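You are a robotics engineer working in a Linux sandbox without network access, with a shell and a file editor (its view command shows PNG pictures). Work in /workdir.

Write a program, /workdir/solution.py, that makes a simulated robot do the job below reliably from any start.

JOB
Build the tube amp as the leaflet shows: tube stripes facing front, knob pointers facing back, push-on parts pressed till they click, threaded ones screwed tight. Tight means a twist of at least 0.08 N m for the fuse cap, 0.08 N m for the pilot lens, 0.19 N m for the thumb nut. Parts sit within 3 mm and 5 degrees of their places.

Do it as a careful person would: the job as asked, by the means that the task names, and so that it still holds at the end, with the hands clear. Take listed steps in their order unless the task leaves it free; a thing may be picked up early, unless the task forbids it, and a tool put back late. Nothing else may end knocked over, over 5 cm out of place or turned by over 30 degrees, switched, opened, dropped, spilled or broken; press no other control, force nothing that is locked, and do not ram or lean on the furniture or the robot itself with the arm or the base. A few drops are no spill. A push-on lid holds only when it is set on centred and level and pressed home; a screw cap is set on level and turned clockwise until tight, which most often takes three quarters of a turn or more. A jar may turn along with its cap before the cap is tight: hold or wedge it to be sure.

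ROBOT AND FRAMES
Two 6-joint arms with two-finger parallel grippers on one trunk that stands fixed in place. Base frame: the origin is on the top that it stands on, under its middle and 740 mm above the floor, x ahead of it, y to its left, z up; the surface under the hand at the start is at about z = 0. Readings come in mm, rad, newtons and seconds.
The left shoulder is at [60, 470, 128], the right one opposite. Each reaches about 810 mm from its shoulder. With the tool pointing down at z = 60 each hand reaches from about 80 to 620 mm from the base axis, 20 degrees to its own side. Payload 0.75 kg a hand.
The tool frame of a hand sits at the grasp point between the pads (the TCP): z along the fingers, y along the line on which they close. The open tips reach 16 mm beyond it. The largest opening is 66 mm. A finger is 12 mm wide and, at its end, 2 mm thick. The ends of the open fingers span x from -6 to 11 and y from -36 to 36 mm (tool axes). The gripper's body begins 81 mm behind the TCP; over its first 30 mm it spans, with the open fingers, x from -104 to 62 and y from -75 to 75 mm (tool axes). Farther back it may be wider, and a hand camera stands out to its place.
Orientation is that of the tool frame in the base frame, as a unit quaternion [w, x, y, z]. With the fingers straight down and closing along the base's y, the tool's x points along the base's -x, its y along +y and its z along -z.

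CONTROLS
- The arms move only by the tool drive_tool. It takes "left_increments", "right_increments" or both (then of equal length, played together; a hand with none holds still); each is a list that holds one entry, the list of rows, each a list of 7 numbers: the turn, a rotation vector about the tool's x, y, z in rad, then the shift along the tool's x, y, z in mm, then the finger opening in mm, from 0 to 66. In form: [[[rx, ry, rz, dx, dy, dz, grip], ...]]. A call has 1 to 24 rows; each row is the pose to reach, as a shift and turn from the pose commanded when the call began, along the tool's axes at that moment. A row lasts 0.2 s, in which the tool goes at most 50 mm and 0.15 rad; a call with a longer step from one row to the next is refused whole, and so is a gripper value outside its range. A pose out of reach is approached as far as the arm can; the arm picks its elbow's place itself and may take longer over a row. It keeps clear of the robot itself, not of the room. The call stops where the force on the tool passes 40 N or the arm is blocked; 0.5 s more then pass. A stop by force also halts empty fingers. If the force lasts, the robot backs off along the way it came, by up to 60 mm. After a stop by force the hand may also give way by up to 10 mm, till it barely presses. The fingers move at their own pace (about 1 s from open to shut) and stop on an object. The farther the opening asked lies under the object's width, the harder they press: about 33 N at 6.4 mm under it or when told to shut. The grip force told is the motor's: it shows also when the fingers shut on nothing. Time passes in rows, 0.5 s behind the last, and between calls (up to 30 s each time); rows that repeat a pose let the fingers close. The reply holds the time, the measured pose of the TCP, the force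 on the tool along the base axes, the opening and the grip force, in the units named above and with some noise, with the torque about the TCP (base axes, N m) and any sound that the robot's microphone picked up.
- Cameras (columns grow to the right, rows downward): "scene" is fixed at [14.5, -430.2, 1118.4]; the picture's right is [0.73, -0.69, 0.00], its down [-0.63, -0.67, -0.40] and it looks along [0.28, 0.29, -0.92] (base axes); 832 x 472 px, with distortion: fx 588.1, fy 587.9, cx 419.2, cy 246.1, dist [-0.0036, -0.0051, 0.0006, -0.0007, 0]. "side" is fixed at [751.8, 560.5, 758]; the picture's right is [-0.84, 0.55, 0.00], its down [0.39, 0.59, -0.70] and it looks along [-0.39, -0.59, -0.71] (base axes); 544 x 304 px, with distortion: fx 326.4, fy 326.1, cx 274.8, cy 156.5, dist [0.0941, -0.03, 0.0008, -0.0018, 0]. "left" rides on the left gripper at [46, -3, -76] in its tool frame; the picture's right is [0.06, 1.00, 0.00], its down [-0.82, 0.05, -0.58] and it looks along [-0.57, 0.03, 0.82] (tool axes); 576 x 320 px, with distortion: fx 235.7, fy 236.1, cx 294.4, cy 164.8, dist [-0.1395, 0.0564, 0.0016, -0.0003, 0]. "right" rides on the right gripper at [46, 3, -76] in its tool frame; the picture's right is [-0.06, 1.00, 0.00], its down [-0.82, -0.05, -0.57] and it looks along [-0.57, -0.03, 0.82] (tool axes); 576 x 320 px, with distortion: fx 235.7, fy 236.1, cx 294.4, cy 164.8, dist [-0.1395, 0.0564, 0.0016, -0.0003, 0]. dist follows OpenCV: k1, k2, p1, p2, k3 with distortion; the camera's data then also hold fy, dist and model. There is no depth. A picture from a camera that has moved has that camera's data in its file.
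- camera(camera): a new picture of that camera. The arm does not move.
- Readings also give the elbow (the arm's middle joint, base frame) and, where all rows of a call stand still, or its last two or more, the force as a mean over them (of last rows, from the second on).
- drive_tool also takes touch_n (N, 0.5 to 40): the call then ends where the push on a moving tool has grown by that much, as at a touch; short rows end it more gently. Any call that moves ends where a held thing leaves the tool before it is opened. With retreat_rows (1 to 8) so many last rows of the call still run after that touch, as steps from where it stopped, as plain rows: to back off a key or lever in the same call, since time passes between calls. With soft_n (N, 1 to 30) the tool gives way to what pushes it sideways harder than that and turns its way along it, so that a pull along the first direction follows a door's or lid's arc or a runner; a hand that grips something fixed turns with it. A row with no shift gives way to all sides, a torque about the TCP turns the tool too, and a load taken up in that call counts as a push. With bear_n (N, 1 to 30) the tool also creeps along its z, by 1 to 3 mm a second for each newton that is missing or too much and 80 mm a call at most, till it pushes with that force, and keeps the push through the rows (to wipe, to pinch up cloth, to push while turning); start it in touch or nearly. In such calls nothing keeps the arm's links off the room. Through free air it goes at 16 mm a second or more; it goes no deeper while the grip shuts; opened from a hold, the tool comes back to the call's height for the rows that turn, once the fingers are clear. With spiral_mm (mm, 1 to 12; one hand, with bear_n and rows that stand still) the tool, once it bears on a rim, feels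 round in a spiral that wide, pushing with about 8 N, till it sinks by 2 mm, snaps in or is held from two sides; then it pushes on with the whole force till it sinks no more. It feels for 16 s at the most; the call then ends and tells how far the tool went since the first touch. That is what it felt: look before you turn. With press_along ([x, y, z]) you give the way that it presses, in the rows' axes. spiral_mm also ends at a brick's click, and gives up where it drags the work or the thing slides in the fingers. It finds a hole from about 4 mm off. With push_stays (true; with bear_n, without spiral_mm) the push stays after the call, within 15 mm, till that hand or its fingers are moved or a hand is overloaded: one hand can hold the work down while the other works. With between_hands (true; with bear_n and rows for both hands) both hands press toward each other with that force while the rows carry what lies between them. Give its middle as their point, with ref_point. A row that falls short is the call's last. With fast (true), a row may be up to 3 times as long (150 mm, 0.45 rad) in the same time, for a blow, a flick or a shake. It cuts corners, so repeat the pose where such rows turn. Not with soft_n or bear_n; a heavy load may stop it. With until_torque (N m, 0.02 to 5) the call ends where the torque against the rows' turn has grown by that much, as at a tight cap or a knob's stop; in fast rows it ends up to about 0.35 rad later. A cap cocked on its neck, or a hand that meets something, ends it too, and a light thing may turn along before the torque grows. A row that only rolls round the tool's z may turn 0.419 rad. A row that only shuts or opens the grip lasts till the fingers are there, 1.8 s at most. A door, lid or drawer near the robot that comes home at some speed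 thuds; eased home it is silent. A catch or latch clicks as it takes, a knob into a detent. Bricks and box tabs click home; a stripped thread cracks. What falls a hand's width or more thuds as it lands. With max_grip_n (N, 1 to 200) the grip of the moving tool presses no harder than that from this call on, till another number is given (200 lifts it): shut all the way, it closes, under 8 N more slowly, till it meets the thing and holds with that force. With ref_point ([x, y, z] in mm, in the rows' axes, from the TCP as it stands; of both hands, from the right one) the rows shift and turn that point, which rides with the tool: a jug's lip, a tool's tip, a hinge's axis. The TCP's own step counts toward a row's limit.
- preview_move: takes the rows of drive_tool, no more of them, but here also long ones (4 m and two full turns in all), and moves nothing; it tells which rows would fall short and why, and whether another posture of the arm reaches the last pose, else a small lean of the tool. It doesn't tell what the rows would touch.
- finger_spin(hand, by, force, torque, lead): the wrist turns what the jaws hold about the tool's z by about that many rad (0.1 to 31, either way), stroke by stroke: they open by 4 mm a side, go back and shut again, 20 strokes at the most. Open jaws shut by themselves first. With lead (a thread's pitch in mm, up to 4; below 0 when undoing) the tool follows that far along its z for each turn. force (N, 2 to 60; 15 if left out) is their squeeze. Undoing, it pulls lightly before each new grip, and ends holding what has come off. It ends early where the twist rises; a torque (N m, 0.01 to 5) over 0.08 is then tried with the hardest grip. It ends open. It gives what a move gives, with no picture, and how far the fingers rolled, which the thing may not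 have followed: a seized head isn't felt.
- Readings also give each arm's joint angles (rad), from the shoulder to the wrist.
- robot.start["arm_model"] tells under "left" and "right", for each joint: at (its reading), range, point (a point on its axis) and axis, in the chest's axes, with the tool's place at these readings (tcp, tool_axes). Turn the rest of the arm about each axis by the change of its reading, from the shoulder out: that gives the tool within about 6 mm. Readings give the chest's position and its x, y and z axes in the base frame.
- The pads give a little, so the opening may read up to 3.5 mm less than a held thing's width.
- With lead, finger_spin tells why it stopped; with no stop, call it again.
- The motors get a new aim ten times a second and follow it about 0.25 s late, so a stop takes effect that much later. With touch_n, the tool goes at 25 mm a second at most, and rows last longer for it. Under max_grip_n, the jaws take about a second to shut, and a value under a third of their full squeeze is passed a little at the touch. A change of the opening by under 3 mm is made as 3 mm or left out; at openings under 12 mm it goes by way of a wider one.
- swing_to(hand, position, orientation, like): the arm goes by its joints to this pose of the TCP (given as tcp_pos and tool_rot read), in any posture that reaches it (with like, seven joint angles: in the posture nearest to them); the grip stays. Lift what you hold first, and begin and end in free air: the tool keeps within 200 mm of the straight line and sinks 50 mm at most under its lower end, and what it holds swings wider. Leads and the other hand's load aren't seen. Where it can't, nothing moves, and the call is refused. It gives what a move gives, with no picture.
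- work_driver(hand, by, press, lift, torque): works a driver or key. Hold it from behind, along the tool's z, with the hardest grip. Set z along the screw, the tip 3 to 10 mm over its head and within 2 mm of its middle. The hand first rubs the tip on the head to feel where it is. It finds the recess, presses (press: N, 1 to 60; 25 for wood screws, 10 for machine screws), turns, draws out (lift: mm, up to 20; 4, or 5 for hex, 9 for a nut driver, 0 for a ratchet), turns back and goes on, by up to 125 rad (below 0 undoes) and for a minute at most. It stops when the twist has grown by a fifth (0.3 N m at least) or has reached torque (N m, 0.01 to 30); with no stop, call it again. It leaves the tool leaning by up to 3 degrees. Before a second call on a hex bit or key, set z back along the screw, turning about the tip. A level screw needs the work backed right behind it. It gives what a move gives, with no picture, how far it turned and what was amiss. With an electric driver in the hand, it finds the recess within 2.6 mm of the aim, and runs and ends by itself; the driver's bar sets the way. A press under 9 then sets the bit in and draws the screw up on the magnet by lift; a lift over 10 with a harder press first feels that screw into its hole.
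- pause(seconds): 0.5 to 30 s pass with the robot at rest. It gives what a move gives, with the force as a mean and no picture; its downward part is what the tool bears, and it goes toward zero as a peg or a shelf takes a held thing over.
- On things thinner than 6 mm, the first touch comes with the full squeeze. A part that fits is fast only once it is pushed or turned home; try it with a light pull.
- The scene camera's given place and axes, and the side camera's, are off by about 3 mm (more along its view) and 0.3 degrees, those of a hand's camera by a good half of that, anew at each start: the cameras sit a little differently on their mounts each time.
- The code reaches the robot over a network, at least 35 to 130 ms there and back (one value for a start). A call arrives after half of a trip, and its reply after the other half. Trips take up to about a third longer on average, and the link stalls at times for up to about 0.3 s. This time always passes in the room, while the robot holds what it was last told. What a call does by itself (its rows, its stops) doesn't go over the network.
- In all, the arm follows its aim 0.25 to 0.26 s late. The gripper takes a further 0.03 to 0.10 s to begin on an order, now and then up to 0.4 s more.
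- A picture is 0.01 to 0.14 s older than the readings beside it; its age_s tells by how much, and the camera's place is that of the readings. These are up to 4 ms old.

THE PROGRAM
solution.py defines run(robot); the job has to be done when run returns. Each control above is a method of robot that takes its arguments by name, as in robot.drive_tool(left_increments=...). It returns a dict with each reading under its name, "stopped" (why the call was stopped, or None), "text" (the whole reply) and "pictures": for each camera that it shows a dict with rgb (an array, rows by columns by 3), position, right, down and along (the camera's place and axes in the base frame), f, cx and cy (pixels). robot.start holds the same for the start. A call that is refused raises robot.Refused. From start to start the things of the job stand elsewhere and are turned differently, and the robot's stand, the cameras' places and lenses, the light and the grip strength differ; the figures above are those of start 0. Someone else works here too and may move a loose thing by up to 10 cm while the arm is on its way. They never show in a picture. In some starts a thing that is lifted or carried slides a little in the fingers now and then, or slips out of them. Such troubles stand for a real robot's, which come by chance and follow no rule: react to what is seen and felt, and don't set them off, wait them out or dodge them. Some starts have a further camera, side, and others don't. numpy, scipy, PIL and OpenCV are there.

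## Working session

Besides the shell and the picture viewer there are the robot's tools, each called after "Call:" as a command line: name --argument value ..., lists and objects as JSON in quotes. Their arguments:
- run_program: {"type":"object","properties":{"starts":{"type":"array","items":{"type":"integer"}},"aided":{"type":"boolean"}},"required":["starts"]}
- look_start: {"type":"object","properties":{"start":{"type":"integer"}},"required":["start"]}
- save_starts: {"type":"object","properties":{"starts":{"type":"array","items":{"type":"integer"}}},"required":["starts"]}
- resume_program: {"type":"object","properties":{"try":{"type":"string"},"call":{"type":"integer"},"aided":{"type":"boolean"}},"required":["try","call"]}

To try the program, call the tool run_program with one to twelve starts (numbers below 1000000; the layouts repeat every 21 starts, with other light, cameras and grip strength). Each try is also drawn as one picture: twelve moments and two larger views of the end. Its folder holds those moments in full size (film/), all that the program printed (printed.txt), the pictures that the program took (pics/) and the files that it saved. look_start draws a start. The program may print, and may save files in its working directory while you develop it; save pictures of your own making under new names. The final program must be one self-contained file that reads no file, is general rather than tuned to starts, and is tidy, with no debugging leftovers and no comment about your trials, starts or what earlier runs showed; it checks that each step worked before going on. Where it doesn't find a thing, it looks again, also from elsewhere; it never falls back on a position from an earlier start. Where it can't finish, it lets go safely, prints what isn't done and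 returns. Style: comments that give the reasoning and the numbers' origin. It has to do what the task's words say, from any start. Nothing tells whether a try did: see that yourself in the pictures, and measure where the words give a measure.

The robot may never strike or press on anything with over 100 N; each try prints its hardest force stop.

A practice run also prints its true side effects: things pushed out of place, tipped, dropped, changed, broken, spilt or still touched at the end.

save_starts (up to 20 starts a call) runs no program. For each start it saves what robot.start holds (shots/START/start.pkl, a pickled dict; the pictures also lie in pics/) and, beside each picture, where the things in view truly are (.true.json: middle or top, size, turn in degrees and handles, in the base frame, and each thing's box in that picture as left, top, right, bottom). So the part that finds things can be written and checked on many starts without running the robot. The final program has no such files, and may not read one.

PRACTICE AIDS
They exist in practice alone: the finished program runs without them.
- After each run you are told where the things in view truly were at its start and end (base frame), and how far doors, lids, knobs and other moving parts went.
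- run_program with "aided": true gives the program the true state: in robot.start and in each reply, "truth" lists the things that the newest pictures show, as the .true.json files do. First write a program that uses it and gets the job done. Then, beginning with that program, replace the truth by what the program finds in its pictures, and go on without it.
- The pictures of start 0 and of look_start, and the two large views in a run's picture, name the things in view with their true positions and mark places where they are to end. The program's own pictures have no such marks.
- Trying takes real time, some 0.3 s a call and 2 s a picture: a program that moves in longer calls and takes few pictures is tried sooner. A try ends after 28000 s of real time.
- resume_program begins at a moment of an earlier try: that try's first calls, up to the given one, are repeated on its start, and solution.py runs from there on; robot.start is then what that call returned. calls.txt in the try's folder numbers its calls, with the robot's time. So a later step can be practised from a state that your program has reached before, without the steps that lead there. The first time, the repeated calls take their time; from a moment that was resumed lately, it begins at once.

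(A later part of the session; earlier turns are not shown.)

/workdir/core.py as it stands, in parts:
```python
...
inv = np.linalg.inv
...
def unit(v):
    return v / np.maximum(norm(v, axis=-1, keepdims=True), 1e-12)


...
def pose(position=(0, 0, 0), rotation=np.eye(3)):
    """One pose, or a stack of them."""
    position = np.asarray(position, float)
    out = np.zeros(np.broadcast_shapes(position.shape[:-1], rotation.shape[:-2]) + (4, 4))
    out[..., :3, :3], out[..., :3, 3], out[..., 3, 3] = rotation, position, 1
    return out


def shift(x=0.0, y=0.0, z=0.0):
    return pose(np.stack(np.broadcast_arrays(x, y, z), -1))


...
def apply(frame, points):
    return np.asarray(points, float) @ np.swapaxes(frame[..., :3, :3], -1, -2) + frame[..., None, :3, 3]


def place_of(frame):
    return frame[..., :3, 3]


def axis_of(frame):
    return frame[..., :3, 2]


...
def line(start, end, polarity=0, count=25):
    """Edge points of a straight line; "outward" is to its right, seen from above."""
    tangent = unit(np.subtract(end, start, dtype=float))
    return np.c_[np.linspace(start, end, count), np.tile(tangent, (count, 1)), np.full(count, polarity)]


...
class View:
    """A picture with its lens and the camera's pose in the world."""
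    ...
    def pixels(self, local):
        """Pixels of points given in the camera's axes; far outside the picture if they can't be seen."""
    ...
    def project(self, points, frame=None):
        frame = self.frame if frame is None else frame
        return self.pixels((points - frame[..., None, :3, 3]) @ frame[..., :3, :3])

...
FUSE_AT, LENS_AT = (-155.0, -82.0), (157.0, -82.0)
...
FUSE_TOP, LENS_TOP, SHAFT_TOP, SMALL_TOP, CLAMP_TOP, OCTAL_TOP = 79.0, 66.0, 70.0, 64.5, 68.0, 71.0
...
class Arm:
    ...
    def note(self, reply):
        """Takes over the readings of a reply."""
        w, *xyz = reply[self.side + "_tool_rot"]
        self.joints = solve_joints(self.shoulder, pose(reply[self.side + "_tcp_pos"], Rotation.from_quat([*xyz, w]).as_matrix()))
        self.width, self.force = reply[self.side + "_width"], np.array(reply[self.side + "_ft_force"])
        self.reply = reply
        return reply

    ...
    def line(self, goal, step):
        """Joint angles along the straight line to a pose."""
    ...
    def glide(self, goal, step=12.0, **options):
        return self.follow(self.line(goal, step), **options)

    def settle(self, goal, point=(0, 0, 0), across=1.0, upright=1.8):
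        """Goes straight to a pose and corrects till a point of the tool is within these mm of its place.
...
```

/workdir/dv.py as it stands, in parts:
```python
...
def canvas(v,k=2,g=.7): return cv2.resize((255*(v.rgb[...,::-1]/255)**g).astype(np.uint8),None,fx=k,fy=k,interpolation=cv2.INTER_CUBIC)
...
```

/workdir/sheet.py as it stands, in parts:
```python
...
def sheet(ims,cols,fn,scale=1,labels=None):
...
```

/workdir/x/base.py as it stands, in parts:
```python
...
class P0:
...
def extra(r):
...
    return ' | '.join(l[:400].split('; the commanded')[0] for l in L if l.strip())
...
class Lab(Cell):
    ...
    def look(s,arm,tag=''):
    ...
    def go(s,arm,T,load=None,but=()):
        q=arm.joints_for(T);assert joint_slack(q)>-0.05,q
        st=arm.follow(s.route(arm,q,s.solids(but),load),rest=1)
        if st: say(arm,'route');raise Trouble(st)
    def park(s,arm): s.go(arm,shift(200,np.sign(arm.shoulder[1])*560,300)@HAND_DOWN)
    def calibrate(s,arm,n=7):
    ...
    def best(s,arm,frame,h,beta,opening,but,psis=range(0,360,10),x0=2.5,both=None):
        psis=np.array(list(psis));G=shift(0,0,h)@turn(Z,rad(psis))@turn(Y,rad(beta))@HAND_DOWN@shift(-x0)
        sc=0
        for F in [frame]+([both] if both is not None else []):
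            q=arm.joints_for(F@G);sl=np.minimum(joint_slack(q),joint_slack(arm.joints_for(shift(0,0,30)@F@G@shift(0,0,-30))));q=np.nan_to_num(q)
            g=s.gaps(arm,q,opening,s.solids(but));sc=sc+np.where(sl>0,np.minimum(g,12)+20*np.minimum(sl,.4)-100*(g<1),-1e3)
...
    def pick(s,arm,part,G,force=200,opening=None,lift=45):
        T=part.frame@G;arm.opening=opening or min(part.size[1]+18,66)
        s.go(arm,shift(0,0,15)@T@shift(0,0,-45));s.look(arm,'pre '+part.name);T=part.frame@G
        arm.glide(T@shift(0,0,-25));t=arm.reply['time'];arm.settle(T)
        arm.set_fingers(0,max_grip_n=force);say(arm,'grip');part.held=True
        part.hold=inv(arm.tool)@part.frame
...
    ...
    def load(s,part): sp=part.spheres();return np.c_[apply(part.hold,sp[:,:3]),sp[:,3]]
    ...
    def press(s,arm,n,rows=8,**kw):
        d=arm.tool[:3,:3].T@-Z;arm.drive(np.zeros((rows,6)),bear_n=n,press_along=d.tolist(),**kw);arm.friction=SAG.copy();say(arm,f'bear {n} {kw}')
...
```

```bash
cd /workdir && cat x/base.py x/e1.py build.py
```

```text
import pickle,time
np.set_printoptions(precision=1,suppress=True,linewidth=200)
LOG=[]
def things(r):
    t=r['truth']; return t if isinstance(t,list) else t['things']
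class P0:
    def __init__(s,t):
        s.name=t['name'];s.size=np.array(t['size']);s.held=False;s.set(t)
    def set(s,t):
        s.t=t;s.frame=pose(t['centre'])@turn(Z,rad(t['yaw']))
        if t['tilt']>45: s.frame=s.frame@turn(Y,np.pi/2)
    def solids(s): return [] if s.held else [Solid(s.frame,s.size/2,s.name!='tube guard')]
    def spheres(s):
        r=s.size[0]/2;h=s.size[2]/2
        if s.name=='tube guard': return np.array([(x,y,0,8) for x in np.linspace(-112,112,15) for y in(-16,0,16)])
        return np.array([(0,0,z,min(r,h)) for z in np.linspace(-max(h-r,0),max(h-r,0),5)])
def extra(r):
    L=[l for l in r['text'].split('\n') if not l.startswith(('left_','right_','time','chest','truth','stops so')) and 'joints allow' not in l]
    return ' | '.join(l[:400].split('; the commanded')[0] for l in L if l.strip())
def say(a,tag): print(f"  {tag}: t={a.reply['time']} tcp={place_of(a.tool)} w={a.width} F={a.force} T={np.array(a.reply[a.side+'_wrist_torque'])*100} {extra(a.reply)}")
class Resumed:
    def __init__(s,robot):
        s.r=robot;st=dict(robot.pause(seconds=2));P={}
        for c in('left','right','scene'): r=robot.camera(camera=c);P.update(r['pictures'])
        if 'truth' in r: st['truth']=r['truth']
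        st['pictures']=P;st['arm_model']={h:{'point':[0,[60,y,0]]} for h,y in(('left',470),('right',-470))};s.start=st
    def __getattr__(s,n): return getattr(s.r,n)
class Lab(Cell):
    def __init__(s,robot):
        if 'arm_model' not in robot.start or robot.start.get('time',1)>0: robot=Resumed(robot)
        super().__init__(robot); T=things(robot.start)
        t=[x for x in T if x['name']=='amp chassis'][0]
        s.place_chassis(shift(*t['centre'][:2])@turn(Z,rad(t['yaw']))@shift(0,1))
        s.parts=[P0(x) for x in T if x['name']!='amp chassis']
        s.L,s.R=s.arms
    def named(s,n): return [p for p in s.parts if p.name==n]
    def refresh(s,r=None):
        r=r or s.robot.camera(camera='scene');T=things(r)
        for p in s.parts:
            same=[q for q in s.parts if q.name==p.name];ts=[t for t in T if t['name']==p.name]
            if len(ts)==len(same): p.set(ts[same.index(p)])
    def look(s,arm,tag=''):
        cam=s.robot.camera;box_=[]
        class Rb:
            def camera(_,camera): box_.append(cam(camera=camera));return box_[0]
        rb=arm.robot;arm.robot=Rb()
        try: v=super().look(arm)
        finally: arm.robot=rb
        s.refresh(box_[0])
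        LOG.append(dict(tag=tag,side=arm.side,pic=box_[0]['pictures'][arm.side],frame=v.frame,tool=v.tool,width=arm.width,truth=things(box_[0]),chassis=s.chassis,tracked=v.tracked))
        return v
    def scene(s,tag='',c='scene'):
        r=s.robot.camera(camera=c);s.refresh(r);LOG.append(dict(tag=tag,side=c,pic=r['pictures'][c],truth=things(r),chassis=s.chassis))
    def go(s,arm,T,load=None,but=()):
        q=arm.joints_for(T);assert joint_slack(q)>-0.05,q
        st=arm.follow(s.route(arm,q,s.solids(but),load),rest=1)
        if st: say(arm,'route');raise Trouble(st)
    def park(s,arm): s.go(arm,shift(200,np.sign(arm.shoulder[1])*560,300)@HAND_DOWN)
    def calibrate(s,arm,n=7):
        rng=s.random;N=1500
        tgt=apply(s.chassis,np.c_[rng.uniform(-80,100,N),rng.uniform(-70,20,N),np.full(N,PLATE)])
        az=rng.uniform(0,7,N);R=pose(rotation=rotation(np.c_[np.cos(az),np.sin(az),0*az]*rad(rng.uniform(0,55,N))[:,None]))@turn(Z,rng.uniform(0,7,N))@HAND_DOWN
        cam=R@arm.mount;T=pose(tgt-axis_of(cam)*rng.uniform(170,300,N)[:,None]-place_of(cam))@R;q=arm.joints_for(T)
        q=q[(joint_slack(q)>0.05)&(axis_of(cam)[:,2]<-0.6)&(place_of(T)[:,2]>170)];q=q[s.gaps(arm,q,66,s.solids())>=25][:120]
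        for i in range(n):
            here=arm.joints;sc=[]
            for x in q:
                arm.joints=x;A=arm.error_slopes();C=A@arm.doubt@A.T;sc.append(np.linalg.slogdet(np.eye(6)+inv(spread(.15,.5))@C)[1]-0.25*np.abs(x-here).max())
            arm.joints=here;arm.follow(s.route(arm,q[np.argmax(sc)],s.solids()),rest=1);s.look(arm,'cal')
    def best(s,arm,frame,h,beta,opening,but,psis=range(0,360,10),x0=2.5,both=None):
        psis=np.array(list(psis));G=shift(0,0,h)@turn(Z,rad(psis))@turn(Y,rad(beta))@HAND_DOWN@shift(-x0)
        sc=0
        for F in [frame]+([both] if both is not None else []):
            q=arm.joints_for(F@G);sl=np.minimum(joint_slack(q),joint_slack(arm.joints_for(shift(0,0,30)@F@G@shift(0,0,-30))));q=np.nan_to_num(q)
            g=s.gaps(arm,q,opening,s.solids(but));sc=sc+np.where(sl>0,np.minimum(g,12)+20*np.minimum(sl,.4)-100*(g<1),-1e3)
        k=np.argmax(sc);return G[k] if sc[k]>-50 else None
    def pick(s,arm,part,G,force=200,opening=None,lift=45):
        T=part.frame@G;arm.opening=opening or min(part.size[1]+18,66)
        s.go(arm,shift(0,0,15)@T@shift(0,0,-45));s.look(arm,'pre '+part.name);T=part.frame@G
        arm.glide(T@shift(0,0,-25));t=arm.reply['time'];arm.settle(T)
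        arm.set_fingers(0,max_grip_n=force);say(arm,'grip');part.held=True
        part.hold=inv(arm.tool)@part.frame
        arm.glide(shift(0,0,lift)@arm.tool,step=8);s.look(arm,'held '+part.name)
    def inhand(s,arm,part):
        e=arm.tool@part.hold;print('  inhand err',np.array(part.t['centre'])-place_of(e),'yaw',round(np.degrees(wrap(rad(part.t['yaw'])-yaw_of(e))),1),'tilt',part.t['tilt'],round(np.degrees(angle_between(axis_of(e),Z)),1))
    def load(s,part): sp=part.spheres();return np.c_[apply(part.hold,sp[:,:3]),sp[:,3]]
    def rel(s,part):
        return f"{part.name} at {apply(inv(s.chassis),[part.t['centre']])[0]} yaw {np.degrees(wrap(rad(part.t['yaw'])-yaw_of(s.chassis))):.0f} tilt {part.t['tilt']}"
    def press(s,arm,n,rows=8,**kw):
        d=arm.tool[:3,:3].T@-Z;arm.drive(np.zeros((rows,6)),bear_n=n,press_along=d.tolist(),**kw);arm.friction=SAG.copy();say(arm,f'bear {n} {kw}')
    def release(s,arm,part,up=50):
        arm.set_fingers(arm.width+16);part.held=False;arm.glide(shift(0,0,up)@arm.tool@shift(0,0,-10));s.look(arm,'after '+part.name);print('  =>',s.rel(part))
def run(robot):
    try: run2(robot)
    finally: pickle.dump(LOG,open('log.pkl','wb'))
def put(c,arm,p,seat,top,G2=None,off=(0,0,0),spiral=4,forces=(12,18,24),up=60):
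    c.look(arm,'held');p.hold[:3,3]=apply(inv(arm.tool),[p.t['centre']])[0] if 0 else p.hold[:3,3]
    goal=c.chassis@shift(seat[0]+off[0],seat[1]+off[1],top+p.size[2]/2)@turn(Z,rad(off[2]))
    if G2 is not None: goal=goal@G2@p.hold
    T=goal@inv(p.hold)
    c.go(arm,shift(0,0,25)@T,c.load(p));c.look(arm,'hover '+p.name)
    p.hold[:3,3]=apply(inv(arm.tool),[p.t['centre']])[0];T=goal@inv(p.hold);tip=apply(p.hold,[[0,0,-p.size[2]/2]])[0]
    arm.glide(shift(0,0,12)@T);t=arm.reply['time'];arm.settle(shift(0,0,4)@T,tip);c.look(arm,'near '+p.name);print('  ',c.rel(p))
    ok=False
    for k,n in enumerate(forces):
        c.press(arm,n,rows=4 if spiral and k==0 else 10,**({'spiral_mm':spiral} if spiral and k==0 else {}));ok='snap' in arm.reply['text'];c.look(arm,'pressed');print('     ',c.rel(p)[len(p.name):])
        if ok: break
    c.release(arm,p,up);return ok
def tips(c,arm,p,beta,opening,forces=(15,22,30,0)):
    F=pose(p.t['centre']);G=c.best(arm,F,p.size[2]/2+3,beta,opening,[p],x0=2)
    if G is None: return
    T=F@G@shift(0,0,-TIP);arm.opening=opening;c.go(arm,shift(0,0,25)@T);arm.glide(shift(0,0,8)@T);arm.settle(T,(2,0,TIP))
    for n in forces:
        if n: c.press(arm,n,rows=10)
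        else: arm.glide(shift(0,0,-14)@arm.tool,step=1);say(arm,'push')
        ok='snap' in arm.reply['text'];c.look(arm,'tips');print('  ',c.rel(p))
        if ok: break
    arm.glide(shift(0,0,40)@arm.tool);c.look(arm,'after tips');print('  =>',c.rel(p))

def straight(c,arm,p,point,goal,forces=(8,14,20,26,30,30)):
    drift=np.zeros(3)
    for k,n in enumerate(forces):
        off=goal-apply(arm.tool,[point])[0];off[2]=0
        if k==0: off*=0
        Rm=arm.tool[:3,:3].T;row=np.r_[0,0,0,Rm@off*1.3]
        arm.drive(np.array([row/2]+[row]*7),bear_n=n,press_along=(Rm@-Z).tolist(),push_stays=True);arm.friction=SAG.copy()
        say(arm,f'straight {n} {(apply(arm.tool,[point])[0]-goal)[:2]}');ok='snap' in arm.reply['text'];c.refresh(arm.reply);print('     ',c.rel(p)[len(p.name):])
        if ok: return True
def tips2(c,arm,p,beta,opening):
    F=pose(p.t['centre']);G=c.best(arm,F,p.size[2]/2+3+TIP*np.cos(rad(beta)),beta,opening,[p],x0=2)
    if G is None: print('no pose');return
    G=shift(0,0,-TIP*np.cos(rad(beta)))@G
    T=F@G@shift(0,0,-TIP);arm.opening=opening;c.go(arm,shift(0,0,25)@T);arm.glide(shift(0,0,8)@T);arm.settle(T,(2,0,TIP))
    if not straight(c,arm,p,(2,0,TIP),place_of(F)):
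        arm.glide(shift(0,0,-6)@arm.tool,step=.5);say(arm,'push');c.refresh();print(c.rel(p))
    arm.glide(shift(0,0,40)@arm.tool);c.look(arm,'after tips');print('  =>',c.rel(p))
def run2(robot):
    c=Lab(robot);L,R=c.L,c.R
    c.park(L);c.calibrate(R,5)
    for n,o in(('filter capacitor',0),('power tube',8),('tube shield',17)):
        p=max(c.named(n),key=lambda p:p.t['centre'][2]);print(c.rel(p));tips2(c,R,p,0,o)
import sys,glob,re
def core():
    return ''.join(open(f).read() for f in sorted(glob.glob('/workdir/src/*.py')))
if __name__=='__main__':
    s=core()
    open('/workdir/core.py','w').write(s)
    for extra in sys.argv[1:]: s+='\n'+open(extra).read()
    open('/workdir/solution.py','w').write(s.rstrip()+'\n')
    compile(s,'solution.py','exec'); print(len(s.splitlines()),'lines')
```

Call:
resume_program --try "014_start4" --call 169 --aided true

```text
start 4: the program ran to its end; ended at 350 s after 41 calls; force stops 3, the hardest at 44 N; side effects: none; picture: runs/016_start4/film.png
truly, at the start (base frame, mm): amp chassis middle [304.0, -70.0, 90.0], turned -85.0 degrees; tube guard middle [343.0, -455.0, 24.0], turned 1.0 degrees; small tube middle [233.0, 313.0, 38.0], turned -92.0 degrees; tube shield middle [361.0, 307.0, 39.0], turned -92.0 degrees; small tube middle [231.0, 251.0, 38.0], turned -92.0 degrees; tube shield middle [376.0, 247.0, 23.0], turned 32.0 degrees; small tube middle [228.0, 189.0, 38.0], turned -92.0 degrees; tube shield middle [356.0, 183.0, 39.0], turned -92.0 degrees; power tube middle [295.0, 248.0, 56.0], turned -67.0 degrees; power tube middle [292.0, 186.0, 56.0], turned -127.0 degrees; rectifier tube middle [306.0, 463.0, 15.0], turned 103.0 degrees; filter capacitor middle [415.0,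 327.0, 22.0], turned 141.0 degrees; filter capacitor middle [421.0, 212.0, 46.0], turned -92.0 degrees; amp knob middle [246.0, -329.0, 17.0], turned -139.0 degrees; amp knob middle [306.0, -327.0, 17.0], turned -59.0 degrees; amp knob middle [366.0, -326.0, 17.0], turned -19.0 degrees
truly, at the end (base frame, mm): amp chassis middle [304.0, -70.0, 90.0], turned -85.0 degrees; tube guard middle [343.0, -455.0, 24.0], turned 1.0 degrees; small tube middle [235.0, 28.0, 86.0], turned 24.0 degrees; tube shield middle [235.0, 28.0, 87.0], turned -47.0 degrees; small tube middle [239.0, -18.0, 86.0], turned -76.0 degrees; tube shield middle [375.0, 248.0, 23.0], turned 32.0 degrees; small tube middle [227.0, 190.0, 38.0], turned -92.0 degrees; tube shield middle [355.0, 184.0, 39.0], turned -92.0 degrees; power tube middle [299.0, -12.0, 103.0], turned -82.0 degrees; power tube middle [291.0, 187.0, 56.0], turned -127.0 degrees; rectifier tube middle [306.0, 463.0, 15.0], turned 103.0 degrees; filter capacitor middle [414.0, 328.0, 22.0], turned 141.0 degrees; filter capacitor middle [375.0, -34.0, 95.0], turned -67.0 degrees; amp knob middle [246.0, -329.0, 17.0], turned -139.0 degrees; amp knob middle [306.0, -327.0, 17.0], turned -59.0 degrees; amp knob middle [366.0, -326.0, 17.0], turned -19.0 degrees
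filter capacitor at [-29.7  72.9  95. ] yaw 18 tilt 0
no pose
power tube at [-58.2  -0.9 104. ] yaw 3 tilt 0
  straight 8 [-0.5  0. ]: t=318.2 tcp=[296.7 -13.6 163.8] w=8.4 F=[ 7.2 13.5 10.8] T=[-25.   6.   3.] 
       at [-58.2  -0.9 104. ] yaw 3 tilt 0
  straight 14 [0.1 1. ]: t=320.5 tcp=[297.1 -13.  163.6] w=8.4 F=[ 7.  10.8 18.5] T=[-27.   4.  -3.] 
       at [-59.2  -0.8 104. ] yaw 3 tilt 1
  straight 20 [0.6 1.4]: t=322.7 tcp=[297.4 -13.  163.2] w=8.5 F=[ 4.8  8.8 26.6] T=[-33.   0.  -3.] 
       at [-59.2  -0.8 104. ] yaw 3 tilt 1
  straight 26 [ 0.1 -0.1]: t=324.9 tcp=[296.6 -14.7 162.3] w=8.5 F=[ 5.6  7.7 33.9] T=[-31.  -7.  -3.] heard: snap
       at [-58.2  -0.9 103. ] yaw 3 tilt 0
  => power tube at [-58.2  -0.9 103. ] yaw 3 tilt 0
tube shield at [-103.6  -61.2   89. ] yaw 38 tilt 0
  straight 8 [0.7 0.8]: t=342.2 tcp=[235.9  26.4 135.4] w=16.7 F=[ 4.8 12.8 12.4] T=[-35.   9.  -2.] 
       at [-104.6  -61.1   88. ] yaw 38 tilt 0
  straight 14 [0.4 1.1]: t=344.4 tcp=[235.5  26.3 135.3] w=16.7 F=[ 3.8  9.6 17.8] T=[-37.  11.  -1.] 
       at [-104.7  -62.1   88. ] yaw 38 tilt 1
  straight 20 [-1.4  1.7]: t=346.6 tcp=[233.6  26.4 134.6] w=16.7 F=[ 3.1  8.9 25.9] T=[-38.   7.   1.] 
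       at [-104.7  -62.1   88. ] yaw 38 tilt 3
  straight 26 [0.5 0.2]: t=348.9 tcp=[235.4  24.7 134.4] w=16.7 F=[ 2.6  6.9 32.4] T=[-45.  21.   5.] heard: snap
       at [-103.7  -62.2   87. ] yaw 38 tilt 0
  => tube shield at [-103.6  -61.2   87. ] yaw 38 tilt 0
```

```bash
cd /workdir
cat x/e3.py; cat dv.py; cat sheet.py; cat tt.py; cat pr.sh
```

```text
def orbit(c,arm,tgt,tag,n,dist=(110,150),tilts=(0,65)):
    rng=c.random;N=1500;az=rng.uniform(0,7,N)
    # camera direction, then roll
    d=rotation(np.c_[np.cos(az),np.sin(az),0*az]*rad(rng.uniform(*tilts,N))[:,None])
    cam=pose(rotation=d)@turn(Z,rng.uniform(0,7,N))@HAND_DOWN
    cam[:,:3,3]=tgt-(cam[:,:3,:3]@unit(np.array([0,-.28,1])))*rng.uniform(*dist,N)[:,None]
    T=cam@inv(arm.mount);q=arm.joints_for(T);ok=joint_slack(q)>.05;q,cam=q[ok],cam[ok]
    ok=c.gaps(arm,q,66,c.solids()+[box((150,560),(-500,-230),(0,32))])>=14;q,cam=q[ok],cam[ok];D=unit(place_of(cam)-tgt);used=[]
    for i in range(n):
        if not len(q):break
        sc=(np.min([norm(D-u,axis=1) for u in used],0) if used else D[:,2])-.05*np.abs(q-arm.joints).max(1)
        for k in np.argsort(-sc)[:5]:
            try: arm.follow(c.route(arm,q[k],c.solids()+[box((150,560),(-500,-230),(0,32))]),rest=2);c.look(arm,tag);used.append(D[k]);break
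            except Trouble: pass
def run2(robot):
    c=Lab(robot);L,R=c.L,c.R
    c.park(L);c.calibrate(R,8);c.park(R);c.scene('parked')
    v=View(LOG[-1]['pic'])
    def ground(u,z):
        d=v.frame[:3,:3]@np.r_[(np.array(u)-v.centre)/v.focal,1];p=v.eye+d*(z-v.eye[2])/d[2];return p-[3,5,0]
    for tag,u,z in(('lens',(521,352),25),('nut',(560,295),14),('nut2',(446,386),8),('fuse',(505,303),10)): orbit(c,R,ground(u,z),tag,6)
    orbit(c,R,place_of(c.named('amp knob')[0].frame),'knob',6)
    g=place_of(c.named('tube guard')[0].frame);orbit(c,R,g+[100,0,0],'guard',3,(120,170));orbit(c,R,g,'guard',3,(160,220))
    for tag,at in(('fuseh',(*FUSE_AT,FUSE_TOP)),('lensh',(*LENS_AT,LENS_TOP)),('stud',(*POSTS_AT[0],170))): orbit(c,R,apply(c.chassis,[at])[0],tag,4)
    # stiffness: hold a post
    G=c.best(R,c.chassis@shift(*POSTS_AT[0],150),8,20,36,[]) if 0 else None
    F=c.chassis@shift(*POSTS_AT[0],156)@turn(Z,rad(40))@turn(Y,rad(15))@HAND_DOWN@shift(-2)
    R.opening=36;c.go(R,shift(0,0,50)@F);R.glide(shift(0,0,15)@F);R.settle(F);R.set_fingers(0);say(R,'post')
    cmd=R.tool@np.eye(4);base=joint_frames(R.shoulder,R.joints+R.friction-SAG)[-1];cur=np.eye(4);rec=[]
    for k in range(6):
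        for s in(1,-1,0):
            w=np.zeros(6);w[k]=s*(.05 if k<3 else 7);nxt=pose(w[3:],rotation(w[:3]));rel=inv(cur)@nxt;cur=nxt;row=np.r_[rotation_vector(rel[:3,:3]),place_of(rel)]
            r=R.drive(np.array([row/2,row,row,row]))
            if r['stopped']: print(r['stopped'])
            rec.append((solve_joints(R.shoulder,base@cur),R.joints,np.r_[np.array(r['right_wrist_torque'])*1000,r['right_mean force']]))
    pickle.dump(rec,open('k.pkl','wb'))
    R.set_fingers(40);R.glide(shift(0,0,50)@R.tool);R.opening=66;c.park(R);c.calibrate(L,8)
    for n,k in(('small tube',0),('power tube',1),('rectifier tube',0),('tube shield',0),('tube shield',2),('filter capacitor',1)):
        orbit(c,L,place_of(c.named(n)[k].frame),n,6,(130,170),(0,80))
# offline drawing helpers
from core import *
import pickle,time,glob
from sheet import sheet
np.set_printoptions(precision=2,suppress=True,linewidth=170)
def canvas(v,k=2,g=.7): return cv2.resize((255*(v.rgb[...,::-1]/255)**g).astype(np.uint8),None,fx=k,fy=k,interpolation=cv2.INTER_CUBIC)
def mark(im,v,P,c=(0,255,0),k=2,r=1):
    for u in v.project(np.atleast_2d(P)[:,:3]):
        if r: cv2.circle(im,tuple(((u+.5)*k-.5).round().astype(int)),r,c,-1)
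        else:
            x,y=((u+.5)*k-.5).round().astype(int)
            if 0<=y<im.shape[0] and 0<=x<im.shape[1]: im[y,x]=c
def wire(s):
    h=s.half
    if s.round: P=np.vstack([ring(0,0,z,h[0],0,40)[:,:3] for z in(-h[2],h[2])])
    else:
        P=[]
        for a in range(3):
            for sg in itertools.product((-1,1),repeat=2):
                t=np.linspace(-1,1,int(h[a]/1.5)+2);P.append(np.insert(np.tile(sg,(len(t),1)).astype(float),a,t,1)*h)
        P=np.vstack(P)
    return apply(s.frame,P)
def crop(im,v,P,half,k=2):
    u=(v.project(np.atleast_2d(P))[0]*k).astype(int);h=int(half*k)
    return np.pad(im,((h,h),(h,h),(0,0)))[max(u[1],0):max(u[1],0)+2*h,max(u[0],0):max(u[0],0)+2*h]
def readpose(l,h):
    q=l[h+'_tool_rot'];return pose(l[h+'_tcp_pos'],Rotation.from_quat([*q[1:],q[0]]).as_matrix())
import cv2,numpy as np
def sheet(ims,cols,fn,scale=1,labels=None):
    ims=[cv2.resize(i,None,fx=scale,fy=scale,interpolation=cv2.INTER_CUBIC if scale>1 else cv2.INTER_AREA) for i in ims]
    h=max(i.shape[0] for i in ims);w=max(i.shape[1] for i in ims)
    rows=(len(ims)+cols-1)//cols
    out=np.zeros((rows*h,cols*w,3),np.uint8)
    for k,i in enumerate(ims):
        i=np.ascontiguousarray(i)
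        if labels is not None: cv2.putText(i,str(labels[k]),(4,16),0,0.55,(0,0,0),3);cv2.putText(i,str(labels[k]),(4,16),0,0.55,(0,255,255),1)
        out[k//cols*h:k//cols*h+i.shape[0],k%cols*w:k%cols*w+i.shape[1]]=i
    cv2.imwrite(fn,out)
import json,glob,sys
def truth(i):
    seen={}
    for c in ('scene','left','right','side'):
        try: t=json.load(open(f'shots/{i}/pics/000_{c}.true.json'))
        except: continue
        for x in t['things']: seen[(x['name'],tuple(x['centre']))]=x
    return list(seen.values())
if __name__=='__main__':
  for i in list(range(24))+[25]:
    T=truth(i)
    ab={'tube shield':'S','filter capacitor':'C','power tube':'P','rectifier tube':'R','small tube':'t','amp knob':'k'}
    s=f'{i}: '
    for n in ('filter capacitor','tube shield','power tube','rectifier tube'):
        for x in T:
            if x['name']==n: s+=f"{ab[n]}({x['centre'][0]:.0f},{x['centre'][1]:.0f},{x['centre'][2]:.0f} y{x['yaw']:.0f}{' L' if x['tilt']>20 else ''}) "
    oth=set(x['name'] for x in T)-set(ab)-{'amp chassis','tube guard'}
    print(s,oth or '', 'side' if glob.glob(f'shots/{i}/pics/000_side.png') else '')
#!/bin/bash
# prints the newest (or given) run's output
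f=${1:-$(ls -d runs/* | tail -1)}; cat $f/printed.txt
```

View /workdir/start0/pics/000_scene.png

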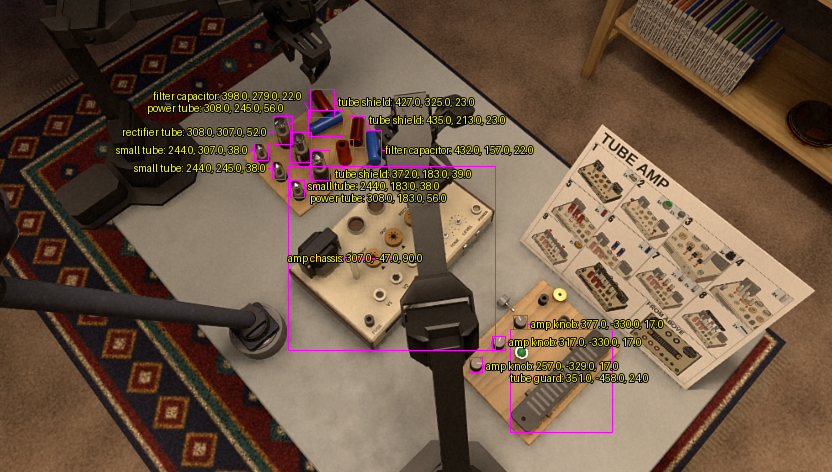

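```bash
cd /workdir && cat > t10.py <<'E'
from dv import *
L=pickle.load(open('runs/015_start0/log.pkl','rb'))
def V(l):
    v=View(l['pic'])
    if 'frame' in l: v.frame=l['frame']
    return v
if __name__=='__main__':
  ims=[];lab=[]
  for i in range(9,39):
    v=V(L[i]);im=canvas(v,3)
    u=v.pixels(np.array([[0,-.28,1.]]))[0]*3;u=u.astype(int)
    ims.append(np.pad(im,((130,130),(130,130),(0,0)))[u[1]:u[1]+260,u[0]:u[0]+260]);lab.append(i)
  sheet(ims,6,'v/a.png',1,lab)
E
python3 t10.py
```

```text
(no output)
```

View /workdir/v/a.png

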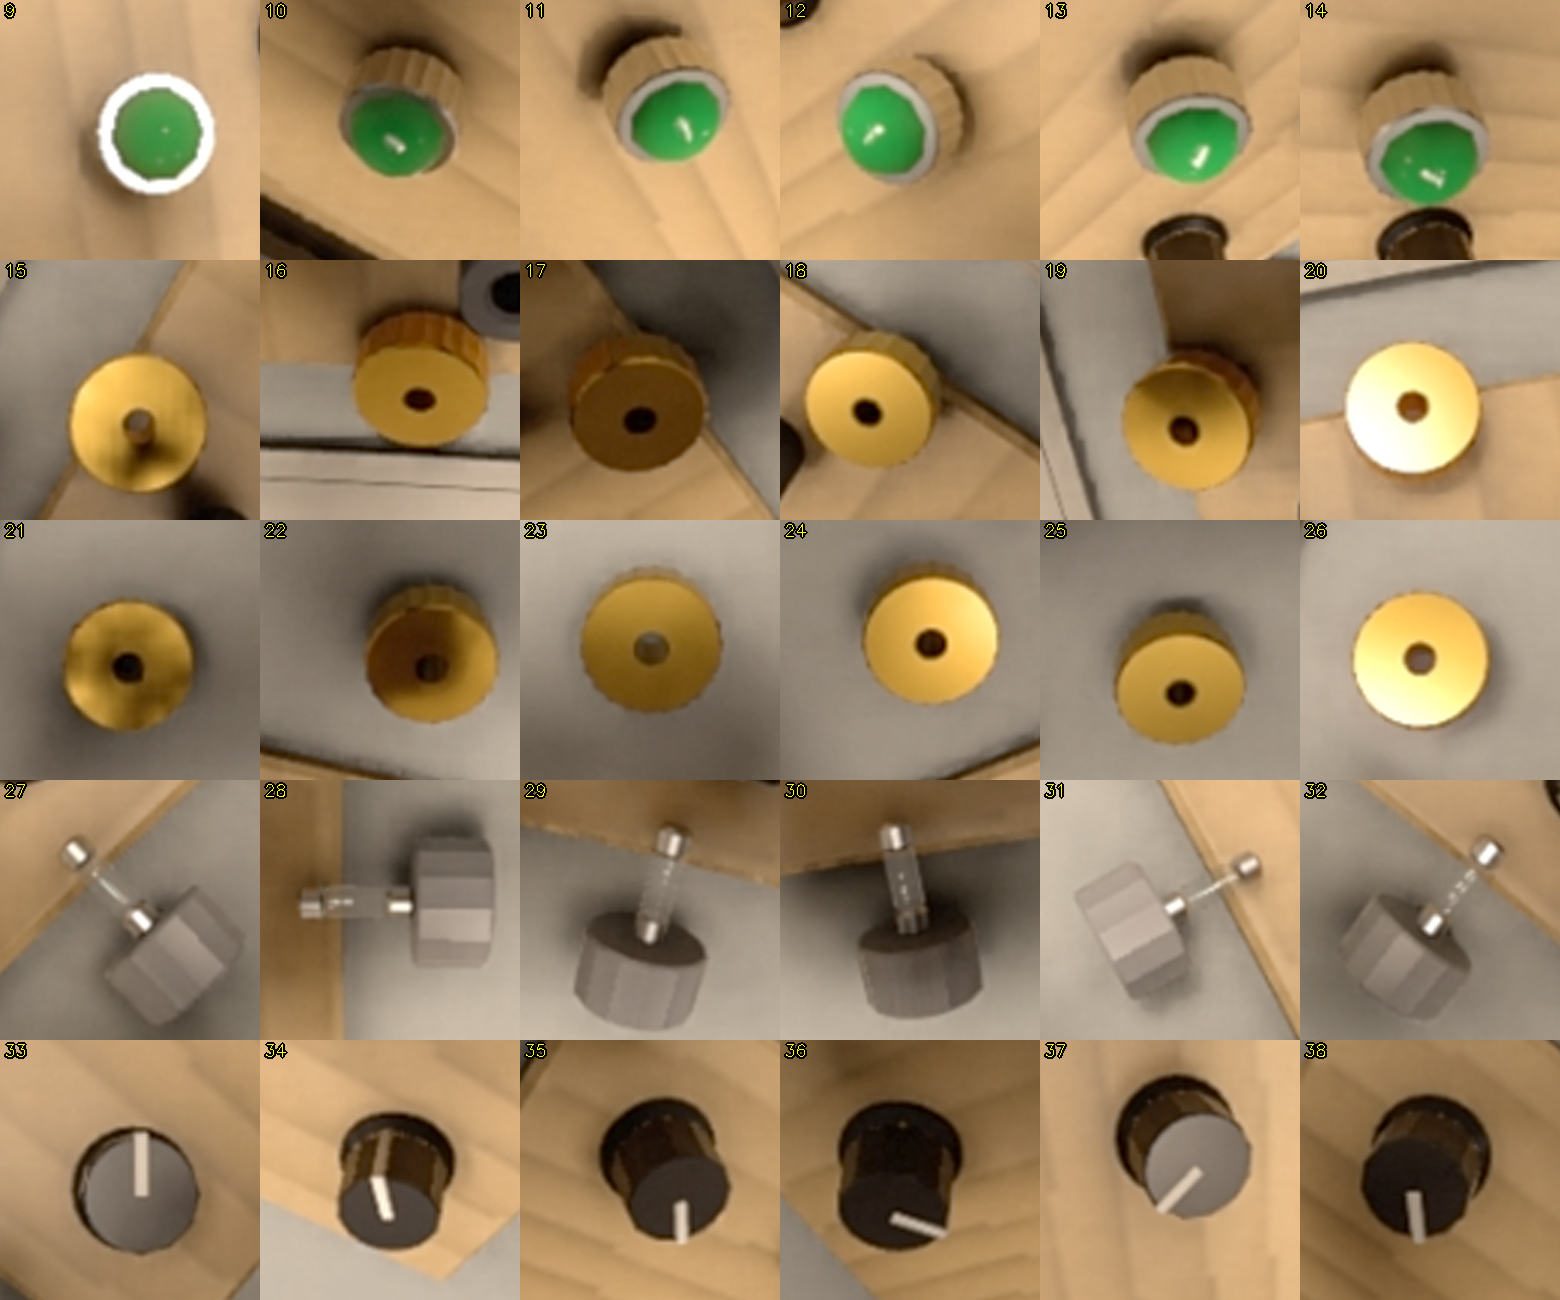

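```bash
cd /workdir && cat > t11.py <<'E'
from t10 import *
ims=[];lab=[]
for i in range(65,101):
    v=V(L[i]);im=canvas(v,2)
    u=v.pixels(np.array([[0,-.28,1.]]))[0]*2;u=u.astype(int)
    ims.append(np.pad(im,((130,130),(130,130),(0,0)))[u[1]:u[1]+260,u[0]:u[0]+260]);lab.append(i)
sheet(ims,6,'v/a.png',1,lab)
E
python3 t11.py
```

```text
(no output)
```

View /workdir/v/a.png

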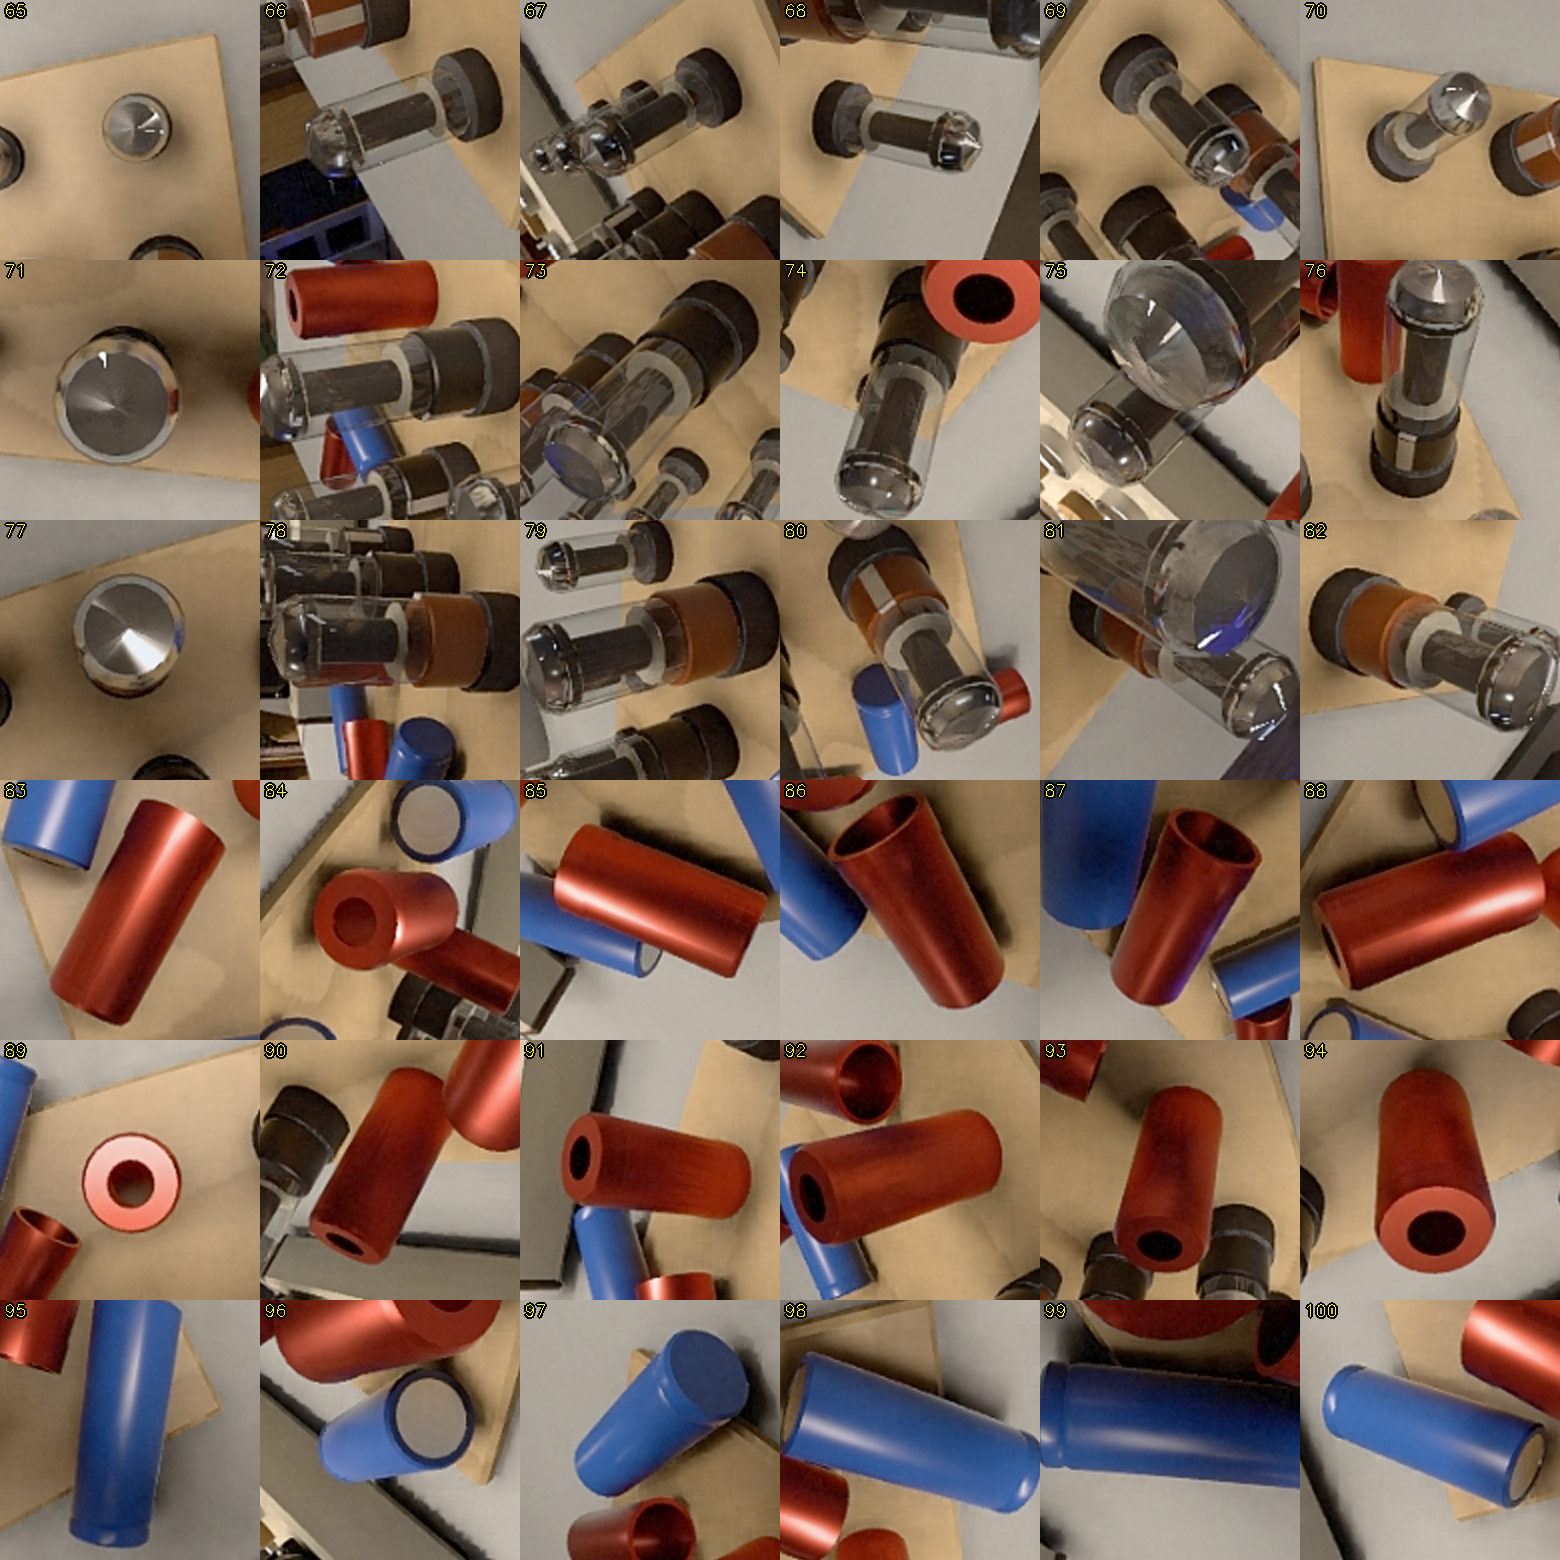

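```bash
cd /workdir && cat > t12.py <<'E'
from t10 import *
from scipy.optimize import least_squares
def tri(i0,pts,k=3):
    vs=[V(L[i0+j]) for j in range(len(pts))];uv=[]
    for v,p in zip(vs,pts):
        u=(v.pixels(np.array([[0,-.28,1.]]))[0]*k).astype(int);uv.append((u-130+np.array(p)+.5)/k-.5)
    v=vs[0];x0=v.eye+130*v.frame[:3,:3]@unit(np.array([0,-.28,1]))
    r=least_squares(lambda x:np.ravel([v.project(x[None])[0]-u for v,u in zip(vs,uv)]),x0)
    print(r.x,np.abs(r.fun).max().round(1));return r.x
if __name__=='__main__':
  tri(15,[(138,164),(160,139),(120,159),(87,151),(144,170),(112,146)])
  tri(21,[(128,147),(171,147),(131,128),(151,124),(141,173),(120,139)])
  tri(9,[(157,133),(138,128),(152,116),(108,132),(148,130),(126,150)])
  tri(27,[(76,73),(52,125),(151,62),(115,57),(204,85),(188,71)])
  tri(27,[(139,140),(140,122),(131,148),(130,137),(135,126),(133,141)])
  tri(33,[(141,155),(128,175),(161,163),(113,178),(158,128),(113,153)])
  for t in L[33]['truth']: print(t['name'],t['centre'],t['size'],t['yaw'],t['tilt'])
  print(L[33]['chassis'])
E
python3 t12.py
```

```text
[ 470.87 -345.56   21.75] 0.5
[ 186.35 -317.22   14.5 ] 0.4
[ 330.5  -371.75   24.35] 1.2
[ 384.76 -302.6    13.57] 0.7
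[ 384.47 -285.86   13.04] 0.9
[ 255.53 -327.7    26.37] 0.5
amp chassis [307.0, -47.0, 90.0] [368.0, 222.0, 180.0] 5.0 0
tube guard [351.0, -458.0, 24.0] [236.0, 46.0, 8.0] -1.0 0
small tube [244.0, 307.0, 38.0] [21.0, 21.0, 55.0] -90.0 0
tube shield [435.0, 213.0, 23.0] [30.0, 30.0, 62.0] -47.0 90
small tube [244.0, 245.0, 38.0] [21.0, 21.0, 55.0] -90.0 0
tube shield [427.0, 325.0, 23.0] [30.0, 30.0, 62.0] 166.0 89
small tube [244.0, 183.0, 38.0] [21.0, 21.0, 55.0] -90.0 0
tube shield [372.0, 183.0, 39.0] [30.0, 30.0, 62.0] -90.0 0
power tube [308.0, 245.0, 56.0] [32.0, 32.0, 92.0] -65.0 0
power tube [308.0, 183.0, 56.0] [32.0, 32.0, 92.0] -125.0 0
rectifier tube [308.0, 307.0, 52.0] [32.0, 32.0, 84.0] -75.0 0
filter capacitor [398.0, 279.0, 22.0] [28.0, 28.0, 76.0] 79.0 90
filter capacitor [432.0, 157.0, 22.0] [28.0, 28.0, 76.0] 144.0 90
amp knob [257.0, -329.0, 17.0] [22.0, 22.0, 18.0] -141.0 0
amp knob [317.0, -330.0, 17.0] [22.0, 22.0, 18.0] -61.0 0
amp knob [377.0, -330.0, 17.0] [22.0, 22.0, 18.0] -21.0 0
[[  1.    -0.09   0.   306.91]
 [  0.09   1.     0.   -46.  ]
 [  0.     0.     1.     0.  ]
 [  0.     0.     0.     1.  ]]
```

```bash
cd /workdir && cat > t13.py <<'E'
from t10 import *
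def side(v,F,zs,half,k):
    e=apply(inv(F),[v.eye])[0];a=np.arctan2(e[1],e[0]);u=np.array([-np.sin(a),np.cos(a),0])
    xs=np.arange(-half,half,1/k);z=np.arange(zs[1],zs[0],-1/k)
    P=xs[None,:,None]*u+z[:,None,None]*Z;uv=v.project(apply(F,P.reshape(-1,3))).reshape(len(z),len(xs),2).astype(np.float32)
    im=cv2.remap((255*(v.rgb[...,::-1]/255)**.6).astype(np.uint8),uv[...,0],uv[...,1],cv2.INTER_CUBIC)
    for h in range(int(np.ceil(zs[0]/5))*5,zs[1],5):
        y=int((zs[1]-h)*k);cv2.line(im,(0,y),(12 if h%10==0 else 6,y),(0,255,0),1);cv2.line(im,(im.shape[1]-(12 if h%10==0 else 6),y),(im.shape[1],y),(0,255,0),1)
        if h%10==0: cv2.putText(im,str(h),(13,y+4),0,.35,(0,255,255),1)
    for x in range(-15,16,5): cv2.line(im,(int((x+half)*k),im.shape[0]-8),(int((x+half)*k),im.shape[0]),(0,255,0),1)
    return im
if __name__=='__main__':
  ims=[]
  for i,F in [(66,shift(244,307,10)),(67,shift(244,307,10)),(68,shift(244,307,10)),(72,shift(308,183,10)),(76,shift(308,183,10)),(78,shift(308,307,10)),(79,shift(308,307,10))]:
    ims.append(side(V(L[i]),F,(-12,102),22,5))
  sheet(ims,7,'v/a.png',1)
E
python3 t13.py
```

```text
(no output)
```

View /workdir/v/a.png

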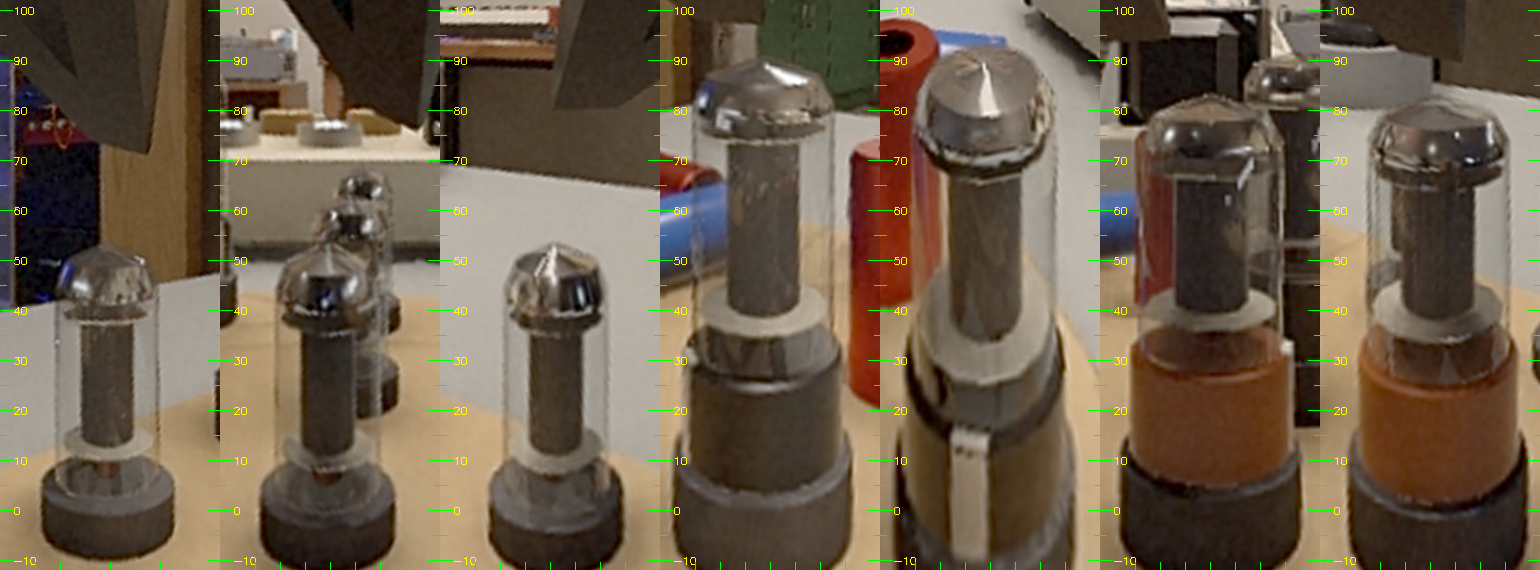

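```bash
cd /workdir
cat > x/e4.py <<'E'
def manual(c,name,centre,size):
    p=P0(dict(name=name,centre=centre,size=size,yaw=0,tilt=0));c.parts.append(p);return p
def tq(a,tag):
    r=a.reply;T=np.array(r[a.side+'_wrist_torque']);print(f"  {tag}: z={place_of(a.tool)} w={a.width} F={a.force} Tz={T@axis_of(a.tool):.3f} q6={a.joints[5]:.2f} {extra(r)}")
def run2(robot):
    c=Lab(robot);L,R=c.L,c.R
    c.park(L);c.calibrate(R,7)
    p=manual(c,'lens',[330.5,-371.75,20.2],[24,24,8.3])
    S=c.chassis@shift(*LENS_AT,LENS_TOP+8+4.15)
    G=c.best(R,p.frame,8,0,40,[p],both=None,psis=[0,10,-10],x0=0)
    c.pick(R,p,G,force=15,opening=42)
    T=pose(place_of(S))@inv(p.hold)
    c.go(R,shift(0,0,25)@T,c.load(p));c.look(R,'hover');R.glide(shift(0,0,12)@T);R.settle(shift(0,0,3)@T,(0,0,20));c.look(R,'near');tq(R,'near')
    c.press(R,8,rows=8);c.look(R,'down')
    for k in range(3):
        R.note(robot.finger_spin(hand='right',by=3.0,force=15,torque=0.1,lead=1.0));tq(R,'spin');c.look(R,'spun')
E
python3 build.py x/base.py x/e4.py
```

```text
896 lines
```

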